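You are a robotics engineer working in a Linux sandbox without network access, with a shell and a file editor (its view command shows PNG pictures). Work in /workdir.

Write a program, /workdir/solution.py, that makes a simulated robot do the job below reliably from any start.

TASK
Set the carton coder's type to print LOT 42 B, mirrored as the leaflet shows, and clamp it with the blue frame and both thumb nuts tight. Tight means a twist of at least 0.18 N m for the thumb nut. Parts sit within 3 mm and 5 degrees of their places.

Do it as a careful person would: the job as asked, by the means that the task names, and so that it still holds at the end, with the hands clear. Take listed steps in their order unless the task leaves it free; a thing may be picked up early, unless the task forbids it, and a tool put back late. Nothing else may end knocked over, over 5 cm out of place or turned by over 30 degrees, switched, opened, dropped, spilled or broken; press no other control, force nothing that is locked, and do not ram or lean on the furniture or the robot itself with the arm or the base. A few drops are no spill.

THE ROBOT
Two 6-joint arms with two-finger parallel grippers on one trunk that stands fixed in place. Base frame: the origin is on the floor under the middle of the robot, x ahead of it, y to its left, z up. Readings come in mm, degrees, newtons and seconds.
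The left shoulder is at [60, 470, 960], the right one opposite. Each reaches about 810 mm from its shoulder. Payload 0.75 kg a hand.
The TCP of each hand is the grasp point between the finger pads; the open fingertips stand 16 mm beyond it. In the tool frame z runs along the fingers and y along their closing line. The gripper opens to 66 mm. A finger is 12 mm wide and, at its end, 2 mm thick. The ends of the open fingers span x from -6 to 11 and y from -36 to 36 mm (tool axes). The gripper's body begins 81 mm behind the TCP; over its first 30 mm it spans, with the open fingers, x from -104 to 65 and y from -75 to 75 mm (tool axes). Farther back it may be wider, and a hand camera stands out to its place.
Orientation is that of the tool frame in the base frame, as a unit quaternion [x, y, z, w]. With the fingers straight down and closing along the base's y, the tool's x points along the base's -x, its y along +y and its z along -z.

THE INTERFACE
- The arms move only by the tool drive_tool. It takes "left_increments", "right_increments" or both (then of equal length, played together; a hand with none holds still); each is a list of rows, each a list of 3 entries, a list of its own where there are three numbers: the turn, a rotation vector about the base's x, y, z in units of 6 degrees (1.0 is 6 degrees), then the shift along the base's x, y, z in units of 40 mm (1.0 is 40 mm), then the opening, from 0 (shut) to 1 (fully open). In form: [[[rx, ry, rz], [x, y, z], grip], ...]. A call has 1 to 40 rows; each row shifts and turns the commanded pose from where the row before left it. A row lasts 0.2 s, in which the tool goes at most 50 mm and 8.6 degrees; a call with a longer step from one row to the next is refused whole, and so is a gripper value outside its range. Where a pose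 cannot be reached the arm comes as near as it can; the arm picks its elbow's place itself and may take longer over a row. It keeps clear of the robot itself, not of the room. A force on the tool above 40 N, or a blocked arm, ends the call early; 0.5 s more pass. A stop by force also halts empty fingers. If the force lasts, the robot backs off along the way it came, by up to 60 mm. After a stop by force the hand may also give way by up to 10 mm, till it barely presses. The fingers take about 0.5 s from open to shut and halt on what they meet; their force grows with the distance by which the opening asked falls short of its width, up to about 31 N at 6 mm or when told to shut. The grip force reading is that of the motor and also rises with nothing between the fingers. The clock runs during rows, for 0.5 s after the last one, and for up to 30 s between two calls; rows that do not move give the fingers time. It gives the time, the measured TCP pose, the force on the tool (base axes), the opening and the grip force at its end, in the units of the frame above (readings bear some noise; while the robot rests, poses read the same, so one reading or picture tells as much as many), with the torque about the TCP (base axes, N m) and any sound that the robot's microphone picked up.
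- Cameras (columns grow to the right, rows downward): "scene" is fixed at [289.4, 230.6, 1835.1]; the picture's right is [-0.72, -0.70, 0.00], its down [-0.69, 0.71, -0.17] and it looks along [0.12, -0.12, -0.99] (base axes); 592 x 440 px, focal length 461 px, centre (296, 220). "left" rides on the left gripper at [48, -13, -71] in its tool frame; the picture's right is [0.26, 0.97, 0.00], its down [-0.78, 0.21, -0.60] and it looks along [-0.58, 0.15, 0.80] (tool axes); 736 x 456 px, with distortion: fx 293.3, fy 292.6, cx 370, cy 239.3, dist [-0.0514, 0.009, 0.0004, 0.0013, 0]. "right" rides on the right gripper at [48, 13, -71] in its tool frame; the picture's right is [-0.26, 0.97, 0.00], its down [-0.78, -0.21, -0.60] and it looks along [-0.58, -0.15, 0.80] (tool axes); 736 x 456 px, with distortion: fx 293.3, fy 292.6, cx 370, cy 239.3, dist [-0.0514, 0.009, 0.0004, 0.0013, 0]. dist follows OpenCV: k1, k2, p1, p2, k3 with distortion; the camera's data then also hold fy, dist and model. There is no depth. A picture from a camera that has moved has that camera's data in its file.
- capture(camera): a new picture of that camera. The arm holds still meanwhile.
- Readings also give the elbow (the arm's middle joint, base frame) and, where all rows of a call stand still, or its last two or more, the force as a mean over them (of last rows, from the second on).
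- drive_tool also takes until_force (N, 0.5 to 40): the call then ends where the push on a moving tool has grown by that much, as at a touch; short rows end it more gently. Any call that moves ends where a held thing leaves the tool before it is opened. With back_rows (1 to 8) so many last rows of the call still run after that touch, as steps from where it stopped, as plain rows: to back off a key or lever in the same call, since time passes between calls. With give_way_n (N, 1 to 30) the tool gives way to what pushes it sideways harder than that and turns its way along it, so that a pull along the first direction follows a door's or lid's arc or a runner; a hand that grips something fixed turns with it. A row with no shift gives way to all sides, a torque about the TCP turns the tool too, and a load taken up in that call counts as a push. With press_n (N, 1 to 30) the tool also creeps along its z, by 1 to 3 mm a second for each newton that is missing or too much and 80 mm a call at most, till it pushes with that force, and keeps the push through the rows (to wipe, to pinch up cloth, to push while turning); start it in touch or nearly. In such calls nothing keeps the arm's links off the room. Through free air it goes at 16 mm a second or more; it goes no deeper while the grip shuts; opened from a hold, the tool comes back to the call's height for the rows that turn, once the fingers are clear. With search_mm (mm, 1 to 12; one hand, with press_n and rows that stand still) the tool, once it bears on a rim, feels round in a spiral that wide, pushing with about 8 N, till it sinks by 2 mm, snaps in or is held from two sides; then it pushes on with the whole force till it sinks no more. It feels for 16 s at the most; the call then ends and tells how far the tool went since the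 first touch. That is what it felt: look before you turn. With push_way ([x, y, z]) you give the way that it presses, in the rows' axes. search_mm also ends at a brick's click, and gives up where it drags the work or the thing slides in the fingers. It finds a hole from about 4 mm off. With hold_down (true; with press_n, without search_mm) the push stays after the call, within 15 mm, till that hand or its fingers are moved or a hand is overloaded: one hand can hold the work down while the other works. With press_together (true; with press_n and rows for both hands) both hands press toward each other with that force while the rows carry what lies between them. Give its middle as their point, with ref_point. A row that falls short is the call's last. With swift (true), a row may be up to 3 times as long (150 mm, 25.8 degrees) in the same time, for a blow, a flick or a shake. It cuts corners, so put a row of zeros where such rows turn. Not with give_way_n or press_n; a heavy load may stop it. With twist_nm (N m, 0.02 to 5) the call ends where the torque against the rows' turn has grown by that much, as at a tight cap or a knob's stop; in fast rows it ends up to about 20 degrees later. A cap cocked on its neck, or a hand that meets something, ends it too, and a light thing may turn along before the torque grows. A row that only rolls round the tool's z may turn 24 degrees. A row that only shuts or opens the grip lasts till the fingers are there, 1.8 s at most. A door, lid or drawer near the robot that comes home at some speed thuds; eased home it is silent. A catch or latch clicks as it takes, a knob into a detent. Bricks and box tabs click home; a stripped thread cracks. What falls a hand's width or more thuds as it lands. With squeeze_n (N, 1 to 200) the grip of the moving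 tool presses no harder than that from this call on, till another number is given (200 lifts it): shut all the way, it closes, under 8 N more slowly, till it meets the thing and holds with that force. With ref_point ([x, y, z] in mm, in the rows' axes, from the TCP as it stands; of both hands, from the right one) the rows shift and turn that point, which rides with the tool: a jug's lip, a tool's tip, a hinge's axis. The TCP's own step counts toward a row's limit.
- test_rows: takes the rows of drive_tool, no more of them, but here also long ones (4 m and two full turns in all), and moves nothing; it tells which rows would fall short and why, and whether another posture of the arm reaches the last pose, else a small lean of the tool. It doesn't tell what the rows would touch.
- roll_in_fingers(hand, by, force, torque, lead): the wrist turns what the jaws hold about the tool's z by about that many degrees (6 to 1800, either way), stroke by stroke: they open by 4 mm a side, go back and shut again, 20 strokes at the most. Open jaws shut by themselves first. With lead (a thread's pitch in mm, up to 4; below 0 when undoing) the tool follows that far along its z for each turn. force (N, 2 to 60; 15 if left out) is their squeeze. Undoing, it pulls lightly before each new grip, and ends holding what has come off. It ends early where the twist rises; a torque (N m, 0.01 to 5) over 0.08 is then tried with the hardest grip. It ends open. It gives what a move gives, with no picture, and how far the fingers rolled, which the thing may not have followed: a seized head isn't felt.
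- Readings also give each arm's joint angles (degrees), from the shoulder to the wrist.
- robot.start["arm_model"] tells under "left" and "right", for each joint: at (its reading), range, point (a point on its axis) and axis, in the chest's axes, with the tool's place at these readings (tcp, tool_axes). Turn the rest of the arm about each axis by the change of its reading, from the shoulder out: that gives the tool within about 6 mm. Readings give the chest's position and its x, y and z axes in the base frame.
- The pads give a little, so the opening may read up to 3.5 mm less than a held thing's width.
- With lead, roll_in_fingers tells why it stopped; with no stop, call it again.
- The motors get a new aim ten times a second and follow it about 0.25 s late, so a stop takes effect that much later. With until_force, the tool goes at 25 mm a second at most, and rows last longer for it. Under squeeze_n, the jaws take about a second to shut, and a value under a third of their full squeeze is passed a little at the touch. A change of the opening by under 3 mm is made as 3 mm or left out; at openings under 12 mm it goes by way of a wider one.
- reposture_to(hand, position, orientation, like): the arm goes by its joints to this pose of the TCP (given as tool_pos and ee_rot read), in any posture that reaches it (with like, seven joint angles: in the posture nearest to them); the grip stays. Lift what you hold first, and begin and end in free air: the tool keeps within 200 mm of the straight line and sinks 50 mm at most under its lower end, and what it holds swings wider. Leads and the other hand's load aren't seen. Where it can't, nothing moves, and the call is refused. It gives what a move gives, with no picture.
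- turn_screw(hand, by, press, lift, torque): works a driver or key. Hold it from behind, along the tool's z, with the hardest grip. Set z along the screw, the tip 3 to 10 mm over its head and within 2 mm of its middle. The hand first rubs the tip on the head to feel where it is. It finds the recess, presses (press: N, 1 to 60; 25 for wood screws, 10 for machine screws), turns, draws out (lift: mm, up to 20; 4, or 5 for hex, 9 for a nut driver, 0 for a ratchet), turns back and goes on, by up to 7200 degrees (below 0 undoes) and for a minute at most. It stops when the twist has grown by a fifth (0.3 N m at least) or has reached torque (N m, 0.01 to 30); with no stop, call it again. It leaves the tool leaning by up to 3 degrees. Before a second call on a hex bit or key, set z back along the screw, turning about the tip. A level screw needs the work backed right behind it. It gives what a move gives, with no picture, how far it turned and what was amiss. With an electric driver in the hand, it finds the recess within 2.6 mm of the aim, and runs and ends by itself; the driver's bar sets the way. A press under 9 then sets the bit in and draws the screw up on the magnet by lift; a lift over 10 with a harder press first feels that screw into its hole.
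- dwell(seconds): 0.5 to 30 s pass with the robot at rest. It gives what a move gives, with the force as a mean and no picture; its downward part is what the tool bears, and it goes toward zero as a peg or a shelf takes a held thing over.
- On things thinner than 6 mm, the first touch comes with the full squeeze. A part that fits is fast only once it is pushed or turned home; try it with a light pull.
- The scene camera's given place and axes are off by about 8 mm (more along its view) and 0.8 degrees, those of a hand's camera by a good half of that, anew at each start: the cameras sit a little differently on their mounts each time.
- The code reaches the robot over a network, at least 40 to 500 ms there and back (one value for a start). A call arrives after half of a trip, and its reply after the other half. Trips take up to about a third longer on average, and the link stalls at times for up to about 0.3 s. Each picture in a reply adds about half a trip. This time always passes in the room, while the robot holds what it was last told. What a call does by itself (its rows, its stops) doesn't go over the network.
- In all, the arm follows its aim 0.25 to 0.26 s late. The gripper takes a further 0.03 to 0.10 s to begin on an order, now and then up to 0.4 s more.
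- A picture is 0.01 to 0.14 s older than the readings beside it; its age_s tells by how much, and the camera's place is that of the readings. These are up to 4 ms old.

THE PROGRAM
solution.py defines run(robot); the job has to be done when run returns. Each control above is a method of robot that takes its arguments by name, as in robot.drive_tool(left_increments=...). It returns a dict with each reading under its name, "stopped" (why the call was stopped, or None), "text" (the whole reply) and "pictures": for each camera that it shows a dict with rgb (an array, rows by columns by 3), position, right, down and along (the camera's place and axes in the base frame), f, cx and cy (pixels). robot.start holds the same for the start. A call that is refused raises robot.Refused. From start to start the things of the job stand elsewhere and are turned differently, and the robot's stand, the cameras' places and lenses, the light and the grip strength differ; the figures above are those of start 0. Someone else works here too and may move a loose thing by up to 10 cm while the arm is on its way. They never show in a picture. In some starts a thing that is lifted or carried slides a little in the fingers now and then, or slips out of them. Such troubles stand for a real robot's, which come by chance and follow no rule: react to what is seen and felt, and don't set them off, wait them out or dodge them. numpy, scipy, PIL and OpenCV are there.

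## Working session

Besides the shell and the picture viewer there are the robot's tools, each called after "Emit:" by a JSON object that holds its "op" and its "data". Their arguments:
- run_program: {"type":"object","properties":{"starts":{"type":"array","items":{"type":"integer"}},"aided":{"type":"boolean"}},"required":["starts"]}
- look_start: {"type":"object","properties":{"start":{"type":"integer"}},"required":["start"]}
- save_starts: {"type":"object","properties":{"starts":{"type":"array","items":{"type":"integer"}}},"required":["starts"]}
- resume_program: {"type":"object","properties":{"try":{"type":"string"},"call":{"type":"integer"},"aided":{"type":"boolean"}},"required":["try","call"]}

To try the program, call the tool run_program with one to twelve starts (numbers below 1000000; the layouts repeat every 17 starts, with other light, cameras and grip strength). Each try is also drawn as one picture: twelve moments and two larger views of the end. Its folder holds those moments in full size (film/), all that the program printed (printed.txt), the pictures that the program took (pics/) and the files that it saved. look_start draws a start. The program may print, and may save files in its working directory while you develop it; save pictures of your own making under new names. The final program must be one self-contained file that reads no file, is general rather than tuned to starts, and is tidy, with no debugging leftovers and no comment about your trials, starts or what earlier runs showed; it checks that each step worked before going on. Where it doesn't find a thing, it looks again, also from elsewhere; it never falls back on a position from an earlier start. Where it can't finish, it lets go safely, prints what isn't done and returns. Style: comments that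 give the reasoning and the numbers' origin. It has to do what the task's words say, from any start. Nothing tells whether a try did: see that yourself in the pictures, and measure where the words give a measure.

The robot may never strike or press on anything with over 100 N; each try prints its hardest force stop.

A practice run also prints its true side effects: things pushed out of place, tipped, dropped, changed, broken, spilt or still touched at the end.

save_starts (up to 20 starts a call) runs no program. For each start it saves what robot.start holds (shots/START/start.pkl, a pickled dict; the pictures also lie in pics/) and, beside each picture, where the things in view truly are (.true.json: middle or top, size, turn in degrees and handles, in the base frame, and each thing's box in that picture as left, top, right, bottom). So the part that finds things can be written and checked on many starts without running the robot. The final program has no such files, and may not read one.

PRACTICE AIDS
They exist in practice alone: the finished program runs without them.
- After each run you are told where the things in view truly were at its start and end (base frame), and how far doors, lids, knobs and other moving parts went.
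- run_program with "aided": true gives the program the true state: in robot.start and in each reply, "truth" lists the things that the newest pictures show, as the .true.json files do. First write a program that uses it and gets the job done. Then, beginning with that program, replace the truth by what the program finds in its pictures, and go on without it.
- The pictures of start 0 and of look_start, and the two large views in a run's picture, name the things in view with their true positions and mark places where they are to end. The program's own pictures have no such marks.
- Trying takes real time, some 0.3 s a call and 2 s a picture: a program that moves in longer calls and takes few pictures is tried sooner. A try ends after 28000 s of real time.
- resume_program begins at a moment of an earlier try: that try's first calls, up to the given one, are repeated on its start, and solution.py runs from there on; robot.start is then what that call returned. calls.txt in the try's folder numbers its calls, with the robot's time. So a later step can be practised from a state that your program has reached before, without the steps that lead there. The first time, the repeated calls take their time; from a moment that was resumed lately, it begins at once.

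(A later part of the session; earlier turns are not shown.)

View /workdir/tmp/a.png

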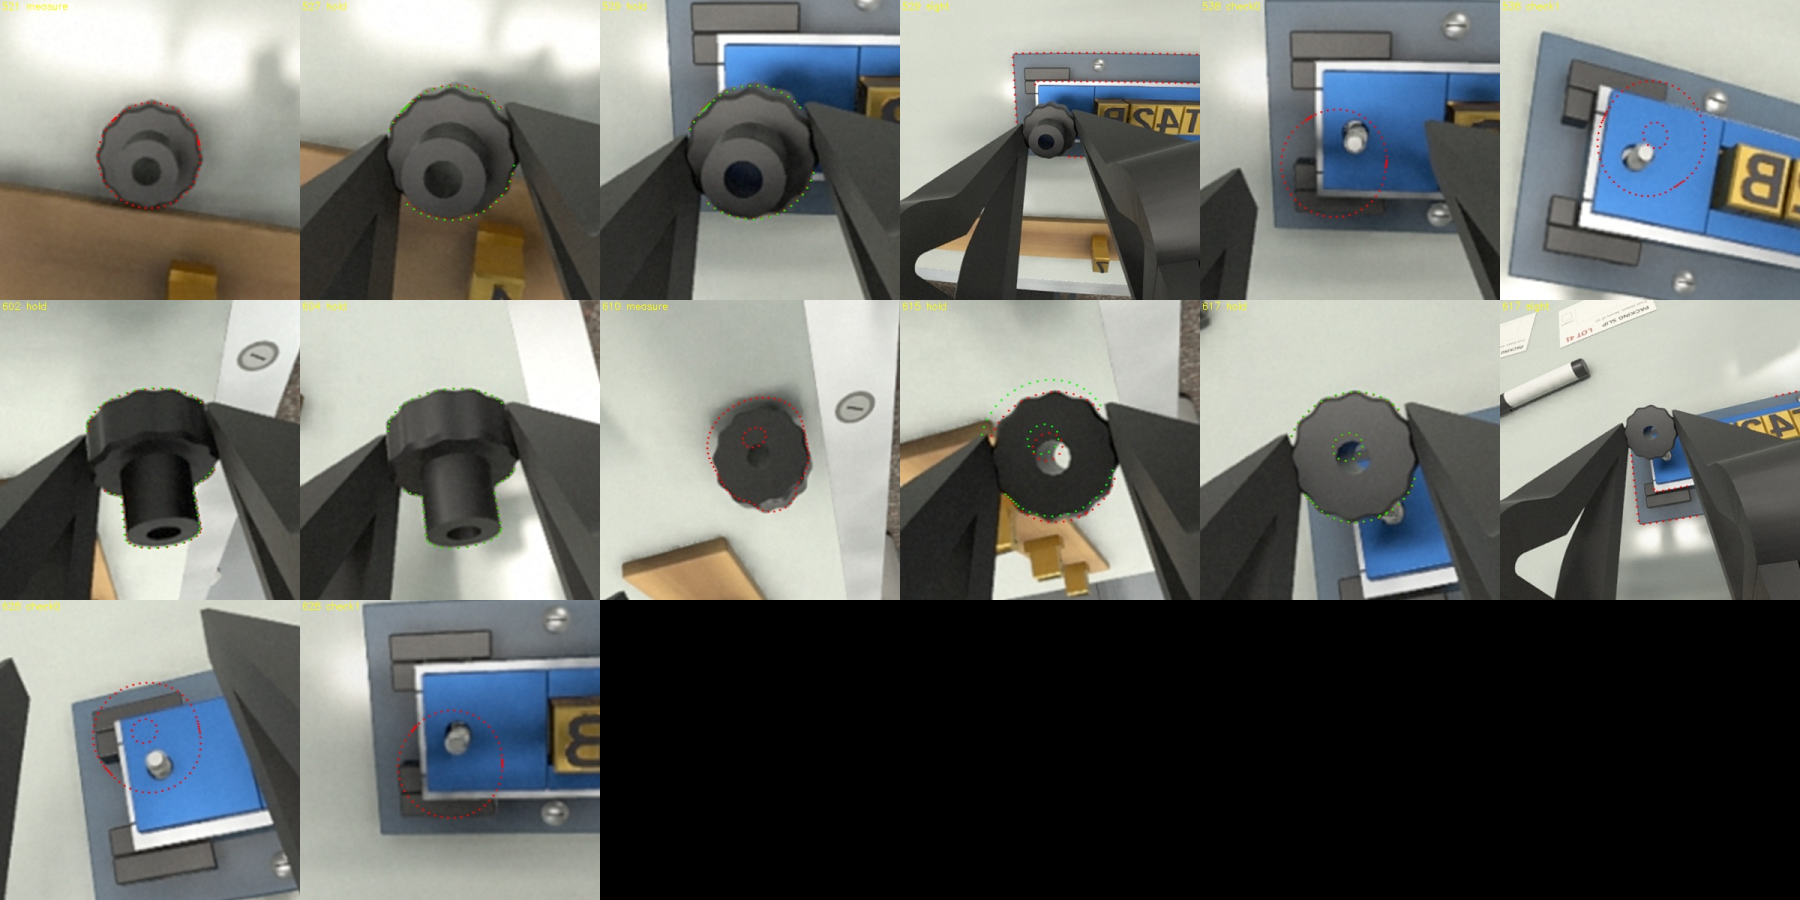

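```bash
cd /workdir && wc -l src/*.py && cat src/a_geo.py src/b_vision.py
```

```text
   134 src/a_geo.py
   215 src/b_vision.py
   325 src/c_parts.py
   317 src/d_arm.py
   413 src/e_bench.py
   258 src/f_hand.py
   347 src/g_job.py
  2009 total
"""Set the carton coder's type to LOT 42 B and clamp it with the frame and both thumb nuts.

The arms are soft and their readings are some degrees off, so everything is placed by the
hand cameras: each arm is first calibrated against the type holder, each part is measured
where it lies and again in the fingers, and the last millimetre is left to the arm's give.

Units are mm, degrees, N and N m.  A pose is a 4 x 4 matrix.  Part sizes were measured on
the parts with the calibrated hand cameras; arm and gripper sizes are from the robot's data.
"""
from collections import namedtuple

import cv2
import numpy as np
from numpy.linalg import inv, norm
from scipy.optimize import least_squares
from scipy.spatial.transform import Rotation


class Trouble(Exception):
    """A step did not work; the message says what was seen or felt."""


class Resisted(Trouble):
    """A turn ended at the twist that it was limited to."""


# ---------------------------------------------------------------- geometry

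def pose(x=0.0, y=0.0, z=0.0, rx=0.0, ry=0.0, rz=0.0):
    """The pose with this position and this rotation vector."""
    m = np.eye(4)
    m[:3, :3] = cv2.Rodrigues(np.radians([float(rx), float(ry), float(rz)]))[0]
    m[:3, 3] = x, y, z
    return m


def six(m):
    """Position and rotation vector of a pose: the inverse of pose()."""
    return np.r_[m[:3, 3], np.degrees(Rotation.from_matrix(m[:3, :3]).as_rotvec())]


def apply(m, points):
    return np.asarray(points, float) @ m[:3, :3].T + m[:3, 3]


def shifted(m, by):
    """The pose (or stack of poses) moved along the base axes."""
    m = np.array(m)
    m[..., :3, 3] += by
    return m


def raised(m, by):
    return shifted(m, (0, 0, by))


def lean(m):
    """Angle between the pose's z axis and the vertical."""
    return np.degrees(np.arccos(np.clip(m[..., 2, 2], -1, 1)))


def heading(v):
    return np.degrees(np.arctan2(v[..., 1], v[..., 0]))


def unit(v):
    return v / (norm(v, axis=-1, keepdims=True) + 1e-12)


def turn_onto(a, b):
    """The shortest rotation that takes direction a to direction b."""
    a, b = unit(np.asarray(a, float)), unit(np.asarray(b, float))
    axis = np.cross(a, b)
    return pose(0, 0, 0, *unit(axis) * np.degrees(np.arctan2(norm(axis), a @ b)))


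def box(x0, x1, y0, y1, z0, z1):
    return np.array([(x, y, z) for x in (x0, x1) for y in (y0, y1) for z in (z0, z1)], float)


def circle(radius, z, x=0.0, count=24):
    a = np.arange(count) * 2 * np.pi / count
    return np.c_[x + radius * np.cos(a), radius * np.sin(a), np.full(count, float(z))]


def rectangle(half_x, half_y, z):
    return np.array([(-half_x, -half_y, z), (half_x, -half_y, z),
                     (half_x, half_y, z), (-half_x, half_y, z)], float)


# ---------------------------------------------------------------- arm kinematics
# Joints: azimuth, shoulder, elbow, forearm roll, wrist pitch, tool spin.  The lengths and
# the crank in the upper arm follow from the joint axes in robot.start["arm_model"].

SHOULDER = {"left": np.array([60.0, 470.0, 960.0]), "right": np.array([60.0, -470.0, 960.0])}
UPPER_ARM, CRANK, FOREARM, HAND = 305.85, 11.25, 300.0, 199.8


def about(axis, angles):
    """Rotation matrices about the y (1) or z (2) axis, for any array of angles."""
    a = np.radians(angles)
    i, j = (axis + 1) % 3, (axis + 2) % 3
    r = np.zeros(np.shape(a) + (3, 3))
    r[..., axis, axis] = 1
    r[..., i, i] = r[..., j, j] = np.cos(a)
    r[..., j, i] = np.sin(a)
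    r[..., i, j] = -np.sin(a)
    return r


def forward(side, q):
    """Tool pose(s) for joint angles."""
    q = np.moveaxis(np.asarray(q, float), -1, 0)
    base = about(2, q[0])
    forearm = base @ about(1, q[1] + q[2])
    tool = forearm @ about(2, q[3]) @ about(1, q[4]) @ about(2, q[5])
    m = np.zeros(tool.shape[:-2] + (4, 4))
    m[..., :3, :3], m[..., 3, 3] = tool, 1
    m[..., :3, 3] = (SHOULDER[side] + UPPER_ARM * (base @ about(1, q[1] + CRANK))[..., 2]
                     + FOREARM * forearm[..., 2] + HAND * tool[..., 2])
    return m


def inverse(side, m):
    """Joint angles (elbow up) for tool pose(s); out of reach, the elbow comes out straight."""
    w = m[..., :3, 3] - HAND * m[..., :3, 2] - SHOULDER[side]
    cosine = ((w * w).sum(-1) - UPPER_ARM ** 2 - FOREARM ** 2) / (2 * UPPER_ARM * FOREARM)
    bend = np.arccos(np.clip(cosine, -1, 1))
    upper = (np.arctan2(norm(w[..., :2], axis=-1), w[..., 2])
             - np.arctan2(FOREARM * np.sin(bend), UPPER_ARM + FOREARM * np.cos(bend)))
    q1, q2, q3 = heading(w), np.degrees(upper) - CRANK, np.degrees(bend) + CRANK
    r = np.swapaxes(about(2, q1) @ about(1, q2 + q3), -1, -2) @ m[..., :3, :3]
    spin = np.degrees(np.arctan2(r[..., 2, 1], -r[..., 2, 0]))
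    return np.stack([q1, q2, q3, heading(r[..., 2]), lean(r), spin], -1)
# ---------------------------------------------------------------- pictures and edge fitting

class Picture:
    """A picture with its lens, the camera's pose and a mask of what the fingers hide."""

    def __init__(self, data):
        self.rgb = np.asarray(data["rgb"])
        self.size = np.array(self.rgb.shape[1::-1])
        self.focal = np.array([data["f"], data.get("fy", data["f"])], float)
        self.centre = np.array([data["cx"], data["cy"]], float)
        self.dist = np.array(data.get("dist", np.zeros(5)), float)
        u, _, v = np.linalg.svd(np.array([data["right"], data["down"], data["along"]]).T)
        self.camera = pose(*data["position"])
        self.camera[:3, :3] = u @ v
        self.clear = np.ones(self.rgb.shape[:2], np.uint8)
        cv2.rectangle(self.clear, (0, 0), tuple(map(int, self.size - 1)), 0, 6)
        self.channels = {}

    def channel(self, name):
        """One number a pixel, high where the picture has the named quality."""
        if name not in self.channels:
            r, g, b = cv2.split(cv2.GaussianBlur(self.rgb.astype(np.float32), (0, 0), 0.7))
            self.channels[name] = CHANNELS[name](r, g, b).astype(np.float32)
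        return self.channels[name]

    def project(self, points):
        """Pixels of base-frame points; what is behind the camera lands far outside."""
        p = (np.asarray(points, float) - self.camera[:3, 3]) @ self.camera[:3, :3]
        depth = np.maximum(p[..., 2], 0.4 * norm(p[..., :2], axis=-1) + 1e-6)
        x, y = p[..., 0] / depth, p[..., 1] / depth
        k1, k2, p1, p2, k3 = self.dist
        r = x * x + y * y
        gain = 1 + r * (k1 + r * (k2 + r * k3))
        return self.centre + self.focal * np.stack(
            [x * gain + 2 * p1 * x * y + p2 * (r + 2 * x * x),
             y * gain + 2 * p2 * x * y + p1 * (r + 2 * y * y)], -1)

    def rays(self, pixels):
        """Base-frame directions in which these pixels look."""
        lens = np.diag([*self.focal, 1])
        lens[:2, 2] = self.centre
        flat = cv2.undistortPoints(np.array(pixels, float).reshape(-1, 1, 2), lens, self.dist)
        return unit(np.c_[flat[:, 0], np.ones(len(flat))]) @ self.camera[:3, :3].T

    def on_level(self, pixels, z):
        """Where the pixels' rays meet the level plane at height z."""
        d = self.rays(pixels)
        return self.camera[:3, 3] + d * (z - self.camera[2, 3]) / np.minimum(d[:, 2:], -1e-3)

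    def sees(self, points):
        return sample(self.clear, self.project(points), cv2.INTER_NEAREST) > 0

    def hide(self, points, margin=2):
        """Mask the convex solid with these corners."""
        hull = cv2.convexHull(self.project(points).round().astype(np.int32))
        cv2.fillConvexPoly(self.clear, hull, 0)
        cv2.polylines(self.clear, [hull], True, 0, 2 * margin)


def dark_share(r, g, b):
    """1 for black plastic, 0 for the table, which is most of a picture's brighter half."""
    level = np.maximum(np.maximum(r, g), b)
    return np.clip((0.68 - level / np.percentile(level[::4, ::4], 80)) / 0.25, 0, 1)


# The first four are linear in the colours, so that blur does not move their edges.
# The others run from 0 to 1 and say what a pixel is made of, whatever the light.
CHANNELS = {
    "red": lambda r, g, b: r,
    "black": lambda r, g, b: -np.maximum(np.maximum(r, g), b),
    "yellow": lambda r, g, b: (r + g) / 2 - b,
    "blue": lambda r, g, b: b - r,
    "brass": lambda r, g, b: (np.clip(((g - b) / (g + 15) - 0.16) / 0.25, 0, 1)
                              * np.clip(((g - b) / (abs(r - b) + 1) - 0.53) / 0.1, 0, 1)),
    "paint": lambda r, g, b: np.clip(((b - r) / (b + 15) - 0.4) / 0.15, 0, 1),
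    "dark": lambda r, g, b: dark_share(r, g, b) * np.clip((0.3 - abs(r - b) / (g + 40)) / 0.1, 0, 1),
    "bare": lambda r, g, b: (1 - dark_share(r, g, b)) * (abs(r - b) < 0.25 * g),
}


def sample(image, pixels, how=cv2.INTER_LINEAR):
    """The image's values at these pixels, 0 outside it."""
    pixels = np.asarray(pixels, np.float32)
    if not pixels.size:
        return np.zeros(pixels.shape[:-1], image.dtype)
    grid = pixels.reshape(len(pixels) if pixels.ndim > 1 else 1, -1, 2)
    return cv2.remap(image, grid, None, how).reshape(pixels.shape[:-1] + image.shape[2:])


# Points on a part's edges with the edges' directions.  Seen from the camera, the named
# channel is higher to the left of an edge: inside an outline that runs anticlockwise.
# The real edge may stray from the model by `rough` mm.
Edges = namedtuple("Edges", "points ways channel rough", defaults=[0.4])
# A fitted pose, the share of its visible edge points that were found where it puts them,
# their number, and the information matrix of its six numbers (in the part's own axes).
Fit = namedtuple("Fit", "pose share count information")


def edges_between(starts, ends, channel, step):
    starts, ends = np.asarray(starts, float), np.asarray(ends, float)
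    counts = np.maximum(1, norm(ends - starts, axis=1) // step).astype(int)
    which = np.repeat(np.arange(len(counts)), counts)
    part = (np.arange(len(which)) - (np.cumsum(counts) - counts)[which] + 0.5) / counts[which]
    span = (ends - starts)[which]
    return Edges(starts[which] + span * part[:, None], unit(span), channel)


def loop(corners, channel, step):
    return edges_between(corners, np.roll(corners, -1, 0), channel, step)


def only(edges, keep):
    return edges._replace(points=edges.points[keep], ways=edges.ways[keep])


def reverse(edges):
    return edges._replace(ways=-edges.ways)


def faces_eye(edges, eye):
    """Whether the upright wall below each point of a level, anticlockwise rim is in view."""
    return np.cross(edges.ways, eye - edges.points)[:, 2] < 0


def with_walls(edges, eye, drop):
    """The outline of a low raised shape: its foot where a wall shows, else its rim."""
    return edges._replace(points=edges.points - np.outer(faces_eye(edges, eye), (0, 0, drop)))


def skyline(solid, eye):
    """The corners of a convex solid that make its outline, anticlockwise as the eye sees it."""
    local = (solid - eye) @ turn_onto((0, 0, 1), solid.mean(0) - eye + 1e-3)[:3, :3]
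    flat = (local[:, :2] / np.maximum(local[:, 2:], 1)).astype(np.float32)
    return solid[cv2.convexHull(flat, clockwise=True, returnPoints=False)[:, 0]]


def in_line_with(corners, eye, points):
    """Whether the points are seen within the outline with these corners."""
    inward = unit(np.cross(np.roll(corners, -1, 0) - eye, corners - eye))
    return ((points - eye) @ inward.T > -0.15).all(1)


def outline(solids, eye, channel, step):
    """The common outline of several convex solids."""
    lines = [skyline(solid, eye) for solid in solids]
    found = []
    for line in lines:
        edges = loop(line, channel, step)
        for other in lines:
            if other is not line:
                outside = edges.points + 0.5 * unit(np.cross(edges.ways, eye - edges.points))
                edges = only(edges, ~in_line_with(other, eye, outside))
        found.append(edges)
    return found


def moved(model, m):
    """The same model of edges in a frame in which the part has pose m."""
    return lambda eye: [edges._replace(points=apply(m, edges.points), ways=edges.ways @ m[:3, :3].T)
                        for edges in model(apply(inv(m), eye))]


def in_picture(picture, m, edges):
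    """Pixels of a part's edge points and the normals there, toward the higher side."""
    pixels = picture.project(apply(m, edges.points))
    along = unit(picture.project(apply(m, edges.points + 0.1 * edges.ways)) - pixels)
    return pixels, along[:, ::-1] * (1, -1)


def find_edges(picture, m, edges, reach):
    """Look up to `reach` pixels to both sides of each visible edge point for the real edge.

    Returns the points, the pixels found, the normals, and whether there was any contrast.
    """
    edges = only(edges, picture.sees(apply(m, edges.points)))
    pixels, normals = in_picture(picture, m, edges)
    steps = np.arange(-reach - 1, reach + 1.01, 0.5)
    line = pixels[:, None] + normals[:, None] * steps[:, None]
    aside = normals[:, None, ::-1] * (-1, 1)
    profile = sum(sample(picture.channel(edges.channel), line + k * aside) for k in (-1, 0, 1)) / 3
    slope = (profile[:, 2:] - profile[:, :-2]) * sample(picture.clear, line[:, 1:-1], cv2.INTER_NEAREST)
    steps = steps[1:-1]
    best = np.argmax((slope * np.exp(-0.5 * (steps / reach) ** 2))[:, 1:-1], 1) + 1
    before, peak, after = (slope[np.arange(len(best)), best + k] for k in (-1, 0, 1))
    fine = np.clip(0.5 * (before - after) / np.minimum(before - 2 * peak + after, -1e-6), -1, 1)
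    found = pixels + normals * (steps[best] + 0.5 * fine)[:, None]
    return edges.points, found, normals, peak > 4        # grain makes slopes of 1 to 2


def fit(model, guess, pictures, spread, reaches, start=None):
    """Move a part until its edges lie on those in the pictures.

    `model(eye)` gives the part's edges as seen from a place in its own frame.  `spread` is
    how far (3 mm and 3 degree values, own axes) the part is likely to be from the guess.
    The search begins at the guess unless another start is given.
    """
    m, prior = guess if start is None else start, np.diag(1 / np.square(np.asarray(spread, float)))
    for reach in reaches:
        marks = [(picture, edges.rough, *find_edges(picture, m, edges, reach)) for picture in pictures
                 for edges in model(apply(inv(m), picture.camera[:3, 3]))]
        for _ in range(4):
            rows = []
            for picture, rough, points, found, normals, seen in marks:
                pixels = picture.project(apply(m, points + 0.1 * np.eye(4, 3)[:, None]))
                pull = ((pixels[:3] - pixels[3]) * normals).sum(2).T / 0.1       # pixels a mm
                rows.append((((found - pixels[3]) * normals).sum(1), seen,
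                             np.c_[pull, np.radians(np.cross(points, pull))],
                             np.maximum(1, rough * norm(pull, axis=1))))
            misses, contrast, slopes, allowed = map(np.concatenate, zip(*rows))
            weights = contrast / (1 + (misses / np.maximum(reach / 4, allowed / 2)) ** 2)   # strays count little
            information = slopes.T * weights @ slopes
            m = m @ pose(*np.linalg.solve(
                information + prior, slopes.T * weights @ misses - prior @ six(inv(guess) @ m)))
    good = contrast & (abs(misses) < allowed)
    return Fit(m, good.sum() / max(len(good), 1), int(good.sum()), information)
```

```bash
cd /workdir && cat src/c_parts.py
```

```text
# ---------------------------------------------------------------- the holder and the parts
# Holder frame: origin on the table under the pocket's middle, x toward the handle, z up.

RIM, FLOOR, POCKET_END = 22.2, 14.4, 43.1        # top of the holder; its pocket
STUD_X, STUD_TOP = 70.3, 40.0
FRAME_THICKNESS = 6.0
THREAD_START, THREAD_END = 34.4, 28.4            # a nut's foot before and after its six turns
FOOT, SHOULDER_Z, FACE_Z = 8.0, 25.0, 26.7       # a block's flange, body and raised type
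BEVEL = 0.8                                      # round the top of its body


def holder_edges(eye):
    """In red light the blue nest is dark, and the table and the aluminium on it are bright."""
    return [reverse(with_walls(loop(rectangle(101.85, 39.95, 4), "red", 5), eye, 4)),
            loop(rectangle(83, 21.07, RIM), "red", 4)]


def pocket_edges(eye):
    """The holder's edges and, for close views that miss its ends, the pocket's dark bevel."""
    return holder_edges(eye) + [reverse(loop(rectangle(44.1, 13.4, RIM), "red", 3))]


def ring(x, half_x, half_y):
    return circle(1, 0, count=14)[:, :2] * (half_x, half_y) + (x, 0)


# Each block's length and the outline of its type, mirrored as it is seen from above:
# anticlockwise, holes clockwise.  In these axes a block stands as the leaflet shows it.
TYPE = {
    "LOT": (36.4, [[(-16.5, 7), (-16.5, 4.7), (-12.8, 4.7), (-12.8, -7), (-10.4, -7),
                    (-10.4, 4.7), (-6.7, 4.7), (-6.7, 7)],
                   ring(0.35, 6.1, 7.3), ring(0.35, 3.55, 5.1)[::-1],
                   [(7.6, -7), (16.3, -7), (16.3, 7), (14, 7), (14, -4.8), (7.6, -4.8)]]),
    "4": (16.0, [[(-3.9, 7.1), (-3.9, -2.1), (-6.2, -2.1), (-6.2, -4.2), (-3.9, -4.2),
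                  (-3.9, -7.1), (-1.1, -7.1), (-1.1, -4.2), (6.2, -4.2), (6.2, -2), (-0.4, 7.1)],
                 [(-1.2, 4.6), (3.6, -2.1), (-1.1, -2.1)]]),
    "2": (14.6, [[(-5.8, -7.1), (5.8, -7.1), (5.8, -5.2), (3.5, -2.4), (-1.8, 1.5), (-2.5, 3.5),
                  (-1.2, 4.9), (1, 4.9), (2.3, 3.1), (5.5, 3.4), (4.3, 5.9), (1.5, 7.1), (-2, 7.1),
                  (-4.8, 5.8), (-5.7, 3.2), (-4.7, 0.3), (2.6, -4.9), (-5.8, -4.9)]]),
    "B": (17.6, [[(6.2, 7.1), (-1.5, 7.1), (-4, 6.3), (-5.3, 4.6), (-5.3, 2.4), (-3.5, 0.5),
                  (-5.5, -1), (-6.2, -3.2), (-5.3, -5.6), (-2.5, -7.1), (6.2, -7.1)],
                 [(3.4, 1.4), (-1, 1.4), (-2.3, 2.3), (-2.3, 3.9), (-1, 4.9), (3.4, 4.9)],
                 [(3.4, -4.9), (-1.5, -4.9), (-3.2, -3.7), (-3.2, -2.1), (-1.5, -0.9), (3.4, -0.9)]]),
    "7": (13.2, [[(5.1, 7), (-5.1, 7), (-5.1, 4.8), (-1.3, -1.5), (-0.2, -7.1), (3.1, -7.1),
                  (1.5, -1.3), (-2.4, 4.8), (5.1, 4.8)]]),
    "1": (12.0, [[(-3.4, -7), (3.4, -7), (3.4, -4.9), (0.9, -4.9), (0.9, 4.8), (3.3, 2.4), (3.4, 4.8),
                  (0.9, 7.1), (-1.2, 7.1), (-1.2, -4.9), (-3.4, -4.9)]]),
    "A": (18.8, [[(-6.4, -7), (-3.6, -7), (-2.3, -3.4), (2.3, -3.4), (3.6, -7), (6.4, -7), (1.7, 7.2),
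                  (-1.7, 7.2)], [(-1.8, -1), (0, 5.2), (1.8, -1)]]),
}
ROW = ("LOT", "4", "2", "B")         # the leaflet's order, from the handle end on

DOWN = pose(ry=180)
PAD = np.array([3.0, 0.0, 13.0])     # tool point midway across the pads, 3 mm from their tips

CELL = 0.7                           # about the size of a pixel on the bench in a close view
TILTS = np.arange(-150, 151, 7.5)


def grip_at(point, azimuth, tilt):
    """Tool pose that pinches at a point.  The jaws close level, across the azimuth.

    At a positive tilt the fingers point along the azimuth and the camera is on top.
    """
    return pose(*point, rz=azimuth + 180) @ DOWN @ pose(ry=tilt) @ pose(*-PAD)


class Kind:
    """What one sort of part looks like, how it can rest and where it can be gripped.

    Each sort names its colour channel (`stuff`), the radius that a close view has to take
    in (`size`) and how far its middle may lie from that of its patch of colour (`slack`).
    """

    def __init__(self, name, solids, rests, azimuths, retreats=(0, 5), shifts=(0,)):
        self.name, self.solids = name, solids
        self.corners = np.vstack(solids)
        self.middle = (self.corners.min(0) + self.corners.max(0)) / 2
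        self.rests = [self.set_down(rest) for rest in rests]
        # Shallow grips suit a narrow place and off-centre ones a far one, but both are less safe.
        self.grips, self.widths, self.risks = map(np.array, zip(*(
            (pose(shift) @ grip @ pose(z=-retreat), width, 1.5 * (retreat > 0) + abs(shift) / 25)
            for shift in shifts for retreat in retreats for azimuth in azimuths
            for grip, width in (self.grip(azimuth, tilt) for tilt in TILTS))))

    def set_down(self, m):
        """The pose moved so that the part rests on z = 0 with its middle over the origin."""
        return shifted(m, -np.r_[apply(m, self.middle)[:2], apply(m, self.corners)[:, 2].min()])

    def settled(self, m, table):
        """The rest that the part falls into when it is let go at pose m."""
        rest = max(self.rests, key=lambda r: r[2, :3] @ m[2, :3])
        level = self.set_down(m @ turn_onto(rest[2, :3], m[2, :3]))
        return shifted(level, (*apply(m, self.middle)[:2], table))

    def legible(self, poses):
        """Whether a picture of it at these poses tells which part it is, and which way round."""
        return np.full(np.shape(poses)[:-2], True)

    def marks(self, eye):
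        """Those of its edges that still show when it is in its place."""
        return self.edges(eye)

    def gaps(self, eye):
        """Sets of outlines within which the part does not show its own colour."""
        return []


class Block(Kind):
    stuff, size, slack = "brass", 18, 14

    def __init__(self, name):
        self.length, strokes = TYPE[name]
        half = self.length / 2
        self.strokes = [np.c_[np.array(s, float), np.full(len(s), FACE_Z)] for s in strokes]
        self.face = edges_between(np.vstack(self.strokes),
                                  np.vstack([np.roll(s, -1, 0) for s in self.strokes]), "yellow", 1.3)
        size = np.int32(np.array([9, half]) / CELL)
        self.stamp = cv2.GaussianBlur(cv2.fillPoly(         # the top as a picture: brass 1, ink 0
            np.ones(2 * size + 1, np.float32),
            [np.int32((s[:, :2] / CELL + size[::-1]) * 16) for s in self.strokes], 0, shift=4), (0, 0), 0.7)
        # On a flank, the 3 mm of flange prop the foot up by 10 degrees.
        rests = [pose(), pose(ry=90), pose(ry=-90), pose(rx=100), pose(rx=-100), pose(rx=180)]
        body = np.r_[box(-half, half, -9, 9, FOOT, SHOULDER_Z - BEVEL),
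                     rectangle(half - BEVEL, 9 - BEVEL, SHOULDER_Z)]
        super().__init__(name, [box(-half, half, -12, 12, 0, FOOT), body], rests, (0, 90, 180, 270))

    def grip(self, azimuth, tilt):
        """Leaning fingers reach past the middle, but never toward the end that meets the row."""
        ahead = 3.5 * np.sin(np.radians(2 * np.clip(tilt, -90, 90)))
        x, y, z = apply(pose(rz=azimuth), (ahead, 0, 17.5 if abs(tilt) < 60 else 16))
        if azimuth % 180:
            return grip_at((x, y, z), azimuth, tilt), self.length
        return grip_at((min(x, 0) - 1, y, z), azimuth, tilt), 18

    def legible(self, poses):
        return lean(poses) < 40

    def gaps(self, eye):
        return [self.strokes] if eye[2] > FACE_Z else []

    def edges(self, eye):
        found = outline(self.solids, eye, "yellow", 1.5)
        if unit(eye - (0, 0, FACE_Z))[2] > 0.3:
            found += self.marks(eye)
        return found

    def marks(self, eye):
        return [reverse(self.face)]


class Nut(Kind):
    stuff, size, slack = "dark", 18, 10
    width = 25.6

    def __init__(self):
        head = np.r_[circle(12.55, 14), circle(12.55, 24)]      # midway up the knurls
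        stem = np.r_[circle(7, 0), circle(7, 14)]
        # On its side it rests on the rims of head and stem, which slope by 22.5 degrees,
        # or on the knurls alone.
        super().__init__("nut", [head, stem], [pose(ry=a) for a in (0, 67.5, 90, 180)], range(0, 360, 15))

    def grip(self, azimuth, tilt):
        return grip_at((0, 0, 18), azimuth, tilt), self.width

    def settled(self, m, table):
        """It has no front, so its rests hold however it is turned about its own axis."""
        spin = pose(rz=heading(-m[2, :3]))
        return super().settled(m @ spin, table) @ inv(spin)

    def edges(self, eye):
        found = [edges._replace(rough=0.8) for edges in outline(self.solids, eye, "black", 1.5)]
        if 0.4 < unit(eye - (0, 0, 24))[2] < 0.95:       # from straight above, the bore isn't dark
            found.append(loop(circle(3.1, 24, count=12), "black", 1.5))
        return found


class Frame(Kind):
    stuff, size, slack = "paint", 60, 25

    def __init__(self):
        self.openings = [rectangle(44.5, 10, FRAME_THICKNESS)] + [
            circle(3.85, FRAME_THICKNESS, x) for x in (-STUD_X, STUD_X)]
        super().__init__("frame", [box(-80.3, 80.3, -18, 18, 0, FRAME_THICKNESS)], [pose()], (0, 180),
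                         retreats=(0, 1.2), shifts=(0, -25, 25))

    def grip(self, azimuth, tilt):
        """The fingertips' lower corner is level with the frame's underside."""
        t = np.radians(tilt)
        return grip_at((0, 0, 3 * np.cos(t) + 5 * abs(np.sin(t))), azimuth, tilt), 36

    def gaps(self, eye):
        return [self.openings]

    def edges(self, eye):
        """The walls are in shade, so where one shows only its foot gives a sure edge."""
        outer = loop(rectangle(80.3, 17.95, FRAME_THICKNESS), "blue", 3)
        rims = [outer] + [reverse(loop(opening, "blue", 3)) for opening in self.openings]
        foot = with_walls(only(outer, faces_eye(outer, eye)), eye, FRAME_THICKNESS)
        return ([only(rim, ~faces_eye(rim, eye)) for rim in rims]
                + [reverse(foot)._replace(channel="red")])


BLOCKS = {name: Block(name) for name in TYPE}
NUT, FRAME = Nut(), Frame()


def likeness(kind, m, picture, slack):
    """How well the part's colour covers its shape (-1 to 1), and the pixel where it does best.

    The shape is drawn at pose m and slid over the picture by up to `slack` mm.
    """
    middle = apply(m, kind.middle)
    scale = picture.focal[0] / norm(middle - picture.camera[:3, 3])
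    border, play = int(2 * scale) + 1, int(slack * scale)
    pixels = [picture.project(apply(m, solid)) for solid in kind.solids]
    origin = np.floor(np.vstack(pixels).min(0)) - border
    size = np.ceil(np.vstack(pixels).max(0) + border - origin).astype(int) + 1
    shape = np.zeros(size[::-1], np.uint8)
    for corners in pixels:
        cv2.fillConvexPoly(shape, cv2.convexHull(np.int32((corners - origin) * 16)), 1, shift=4)
    around = cv2.dilate(shape, np.ones((2 * border + 1,) * 2, np.uint8))
    for loops in kind.gaps(apply(inv(m), picture.camera[:3, 3])):
        cv2.fillPoly(shape, [np.int32((picture.project(apply(m, c)) - origin) * 16) for c in loops],
                     0, shift=4)
    window = np.c_[np.eye(2), play - origin], tuple(map(int, size + 2 * play))
    seen = ((2 * cv2.warpAffine(picture.channel(kind.stuff), *window) - 1)
            * cv2.warpAffine(picture.clear, *window))
    scores = cv2.matchTemplate(seen, (2 * np.float32(shape) - 1) * around, cv2.TM_CCORR)
    _, best, _, where = cv2.minMaxLoc(scores)
    return best / around.sum(), picture.project(middle) + where - play


def meeting_point(pictures, pixels, near):
    """The point closest to the pixels' rays; `near` settles what they leave open."""
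    a, b = 0.01 * np.eye(3), 0.01 * near
    for picture, pixel in zip(pictures, pixels):
        d = picture.rays(pixel)
        across = np.eye(3) - d.T @ d
        a, b = a + across, b + across @ picture.camera[:3, 3]
    return np.linalg.solve(a, b)


class Part:
    """A part as last seen; the score (up to 1) tells how well it matched the pictures."""

    def __init__(self, kind, m, score):
        self.kind, self.pose, self.score = kind, m, score
        self.turns = 0.0             # of a nut: how far it has been turned on its stud

    @property
    def middle(self):
        return apply(self.pose, self.kind.middle)

    def covers(self, point):
        reach = np.ptp(self.kind.corners, axis=0) / 2 + 2
        return (abs(apply(inv(self.pose), point) - self.kind.middle) < reach).all()


def guess_by_shape(kinds, spot, pictures):
    """Likely poses of a part at a spot on the table: each way of resting at its best headings."""
    guesses = []
    for kind in kinds:
        for rest in kind.rests:
            tries = []
            round_ = kind is NUT and abs(rest[2, 2]) > 0.9
            for yaw in [0] if round_ else range(0, 360, 4 if kind is FRAME else 12):
                m = pose(*spot, rz=yaw) @ rest
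                scores, pixels = zip(*(likeness(kind, m, picture, kind.slack) for picture in pictures))
                middle = apply(m, kind.middle)
                tries.append(Part(kind, shifted(m, meeting_point(pictures, pixels, middle) - middle),
                                  np.mean(scores)))
            guesses += best_of(tries, 2)
    return best_of(guesses, 8)


def guess_by_type(blocks, spot, pictures):
    """Likely poses of a block that stands or leans: match its type in the flattened pictures."""
    centre = spot + (0, 0, FACE_Z + 4)       # between a block on the table and one on the board
    cells = np.dstack([*np.meshgrid(*2 * [np.arange(-50, 51) * CELL]), np.zeros((101, 101))])
    tries = {block: [] for block in blocks}
    for rx, ry in [(0, 0), (13, 0), (-13, 0), (0, 13), (0, -13)]:
        plane = pose(*centre, rx, ry)
        flats = [sample(p.channel("yellow"), p.project(apply(plane, cells))) for p in pictures]
        for yaw in range(0, 360, 8):
            turned = [cv2.warpAffine(flat, cv2.getRotationMatrix2D((50, 50), yaw, 1), flat.shape) for flat in flats]
            for block in blocks:
                peaks = [cv2.minMaxLoc(cv2.matchTemplate(flat, block.stamp, cv2.TM_CCOEFF_NORMED)) for flat in turned]
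                tries[block].append((np.mean([peak[1] for peak in peaks]), plane @ pose(rz=yaw), peaks))
    guesses = []
    for block in blocks:
        for score, m, peaks in sorted(tries[block], key=lambda t: -t[0])[:2]:
            places = (np.array([peak[3] for peak in peaks]) + np.array(block.stamp.shape[::-1]) // 2 - 50) * CELL
            pixels = [p.project(apply(m, (*place, 0))) for p, place in zip(pictures, places)]
            face = shifted(m, meeting_point(pictures, pixels, centre) - centre)
            guesses.append(Part(block, face @ pose(z=-FACE_Z), score))
    return best_of(guesses, 6)


def best_of(parts, count):
    return sorted(parts, key=lambda part: -part.score)[:count]


def agreement(kind, m, picture):
    """How well a picture shows a part at about this pose, by its edges, marks and colour.

    The right part scores about 0.8, a wrong one below 0.6.
    """
    found = fit(kind.edges, m, [picture], (0.5, 0.5, 0.5, 0.1, 0.1, 0.1), (3, 2))
    marks = fit(kind.marks, found.pose, [picture], [0.01] * 6, (2,)) if lean(m) < 40 else found
    return (found.share + marks.share + likeness(kind, found.pose, picture, 1)[0]) / 3


def recognise(kinds, spot, pictures, known):
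    """Which of these kinds of part lies at a spot, and how; the known parts are not meant."""
    guesses = guess_by_shape(kinds, spot, pictures)
    if kinds[0].stuff == "brass":
        guesses += guess_by_type(kinds, spot, pictures)
    for part in guesses:
        for _ in range(2):      # twice, as a part that leans on something is 15 degrees off a rest
            part.pose = fit(part.kind.edges, part.pose, pictures, (3, 3, 3, 4, 4, 6), (4, 2)).pose
        part.score = np.mean([agreement(part.kind, part.pose, picture) for picture in pictures])
        part.score -= 0.1 * (lean(part.pose) > 150)          # it seldom stands on its head
        part.score -= any(other.covers(part.middle) for other in known)
    return best_of(guesses, 1)[0]
```

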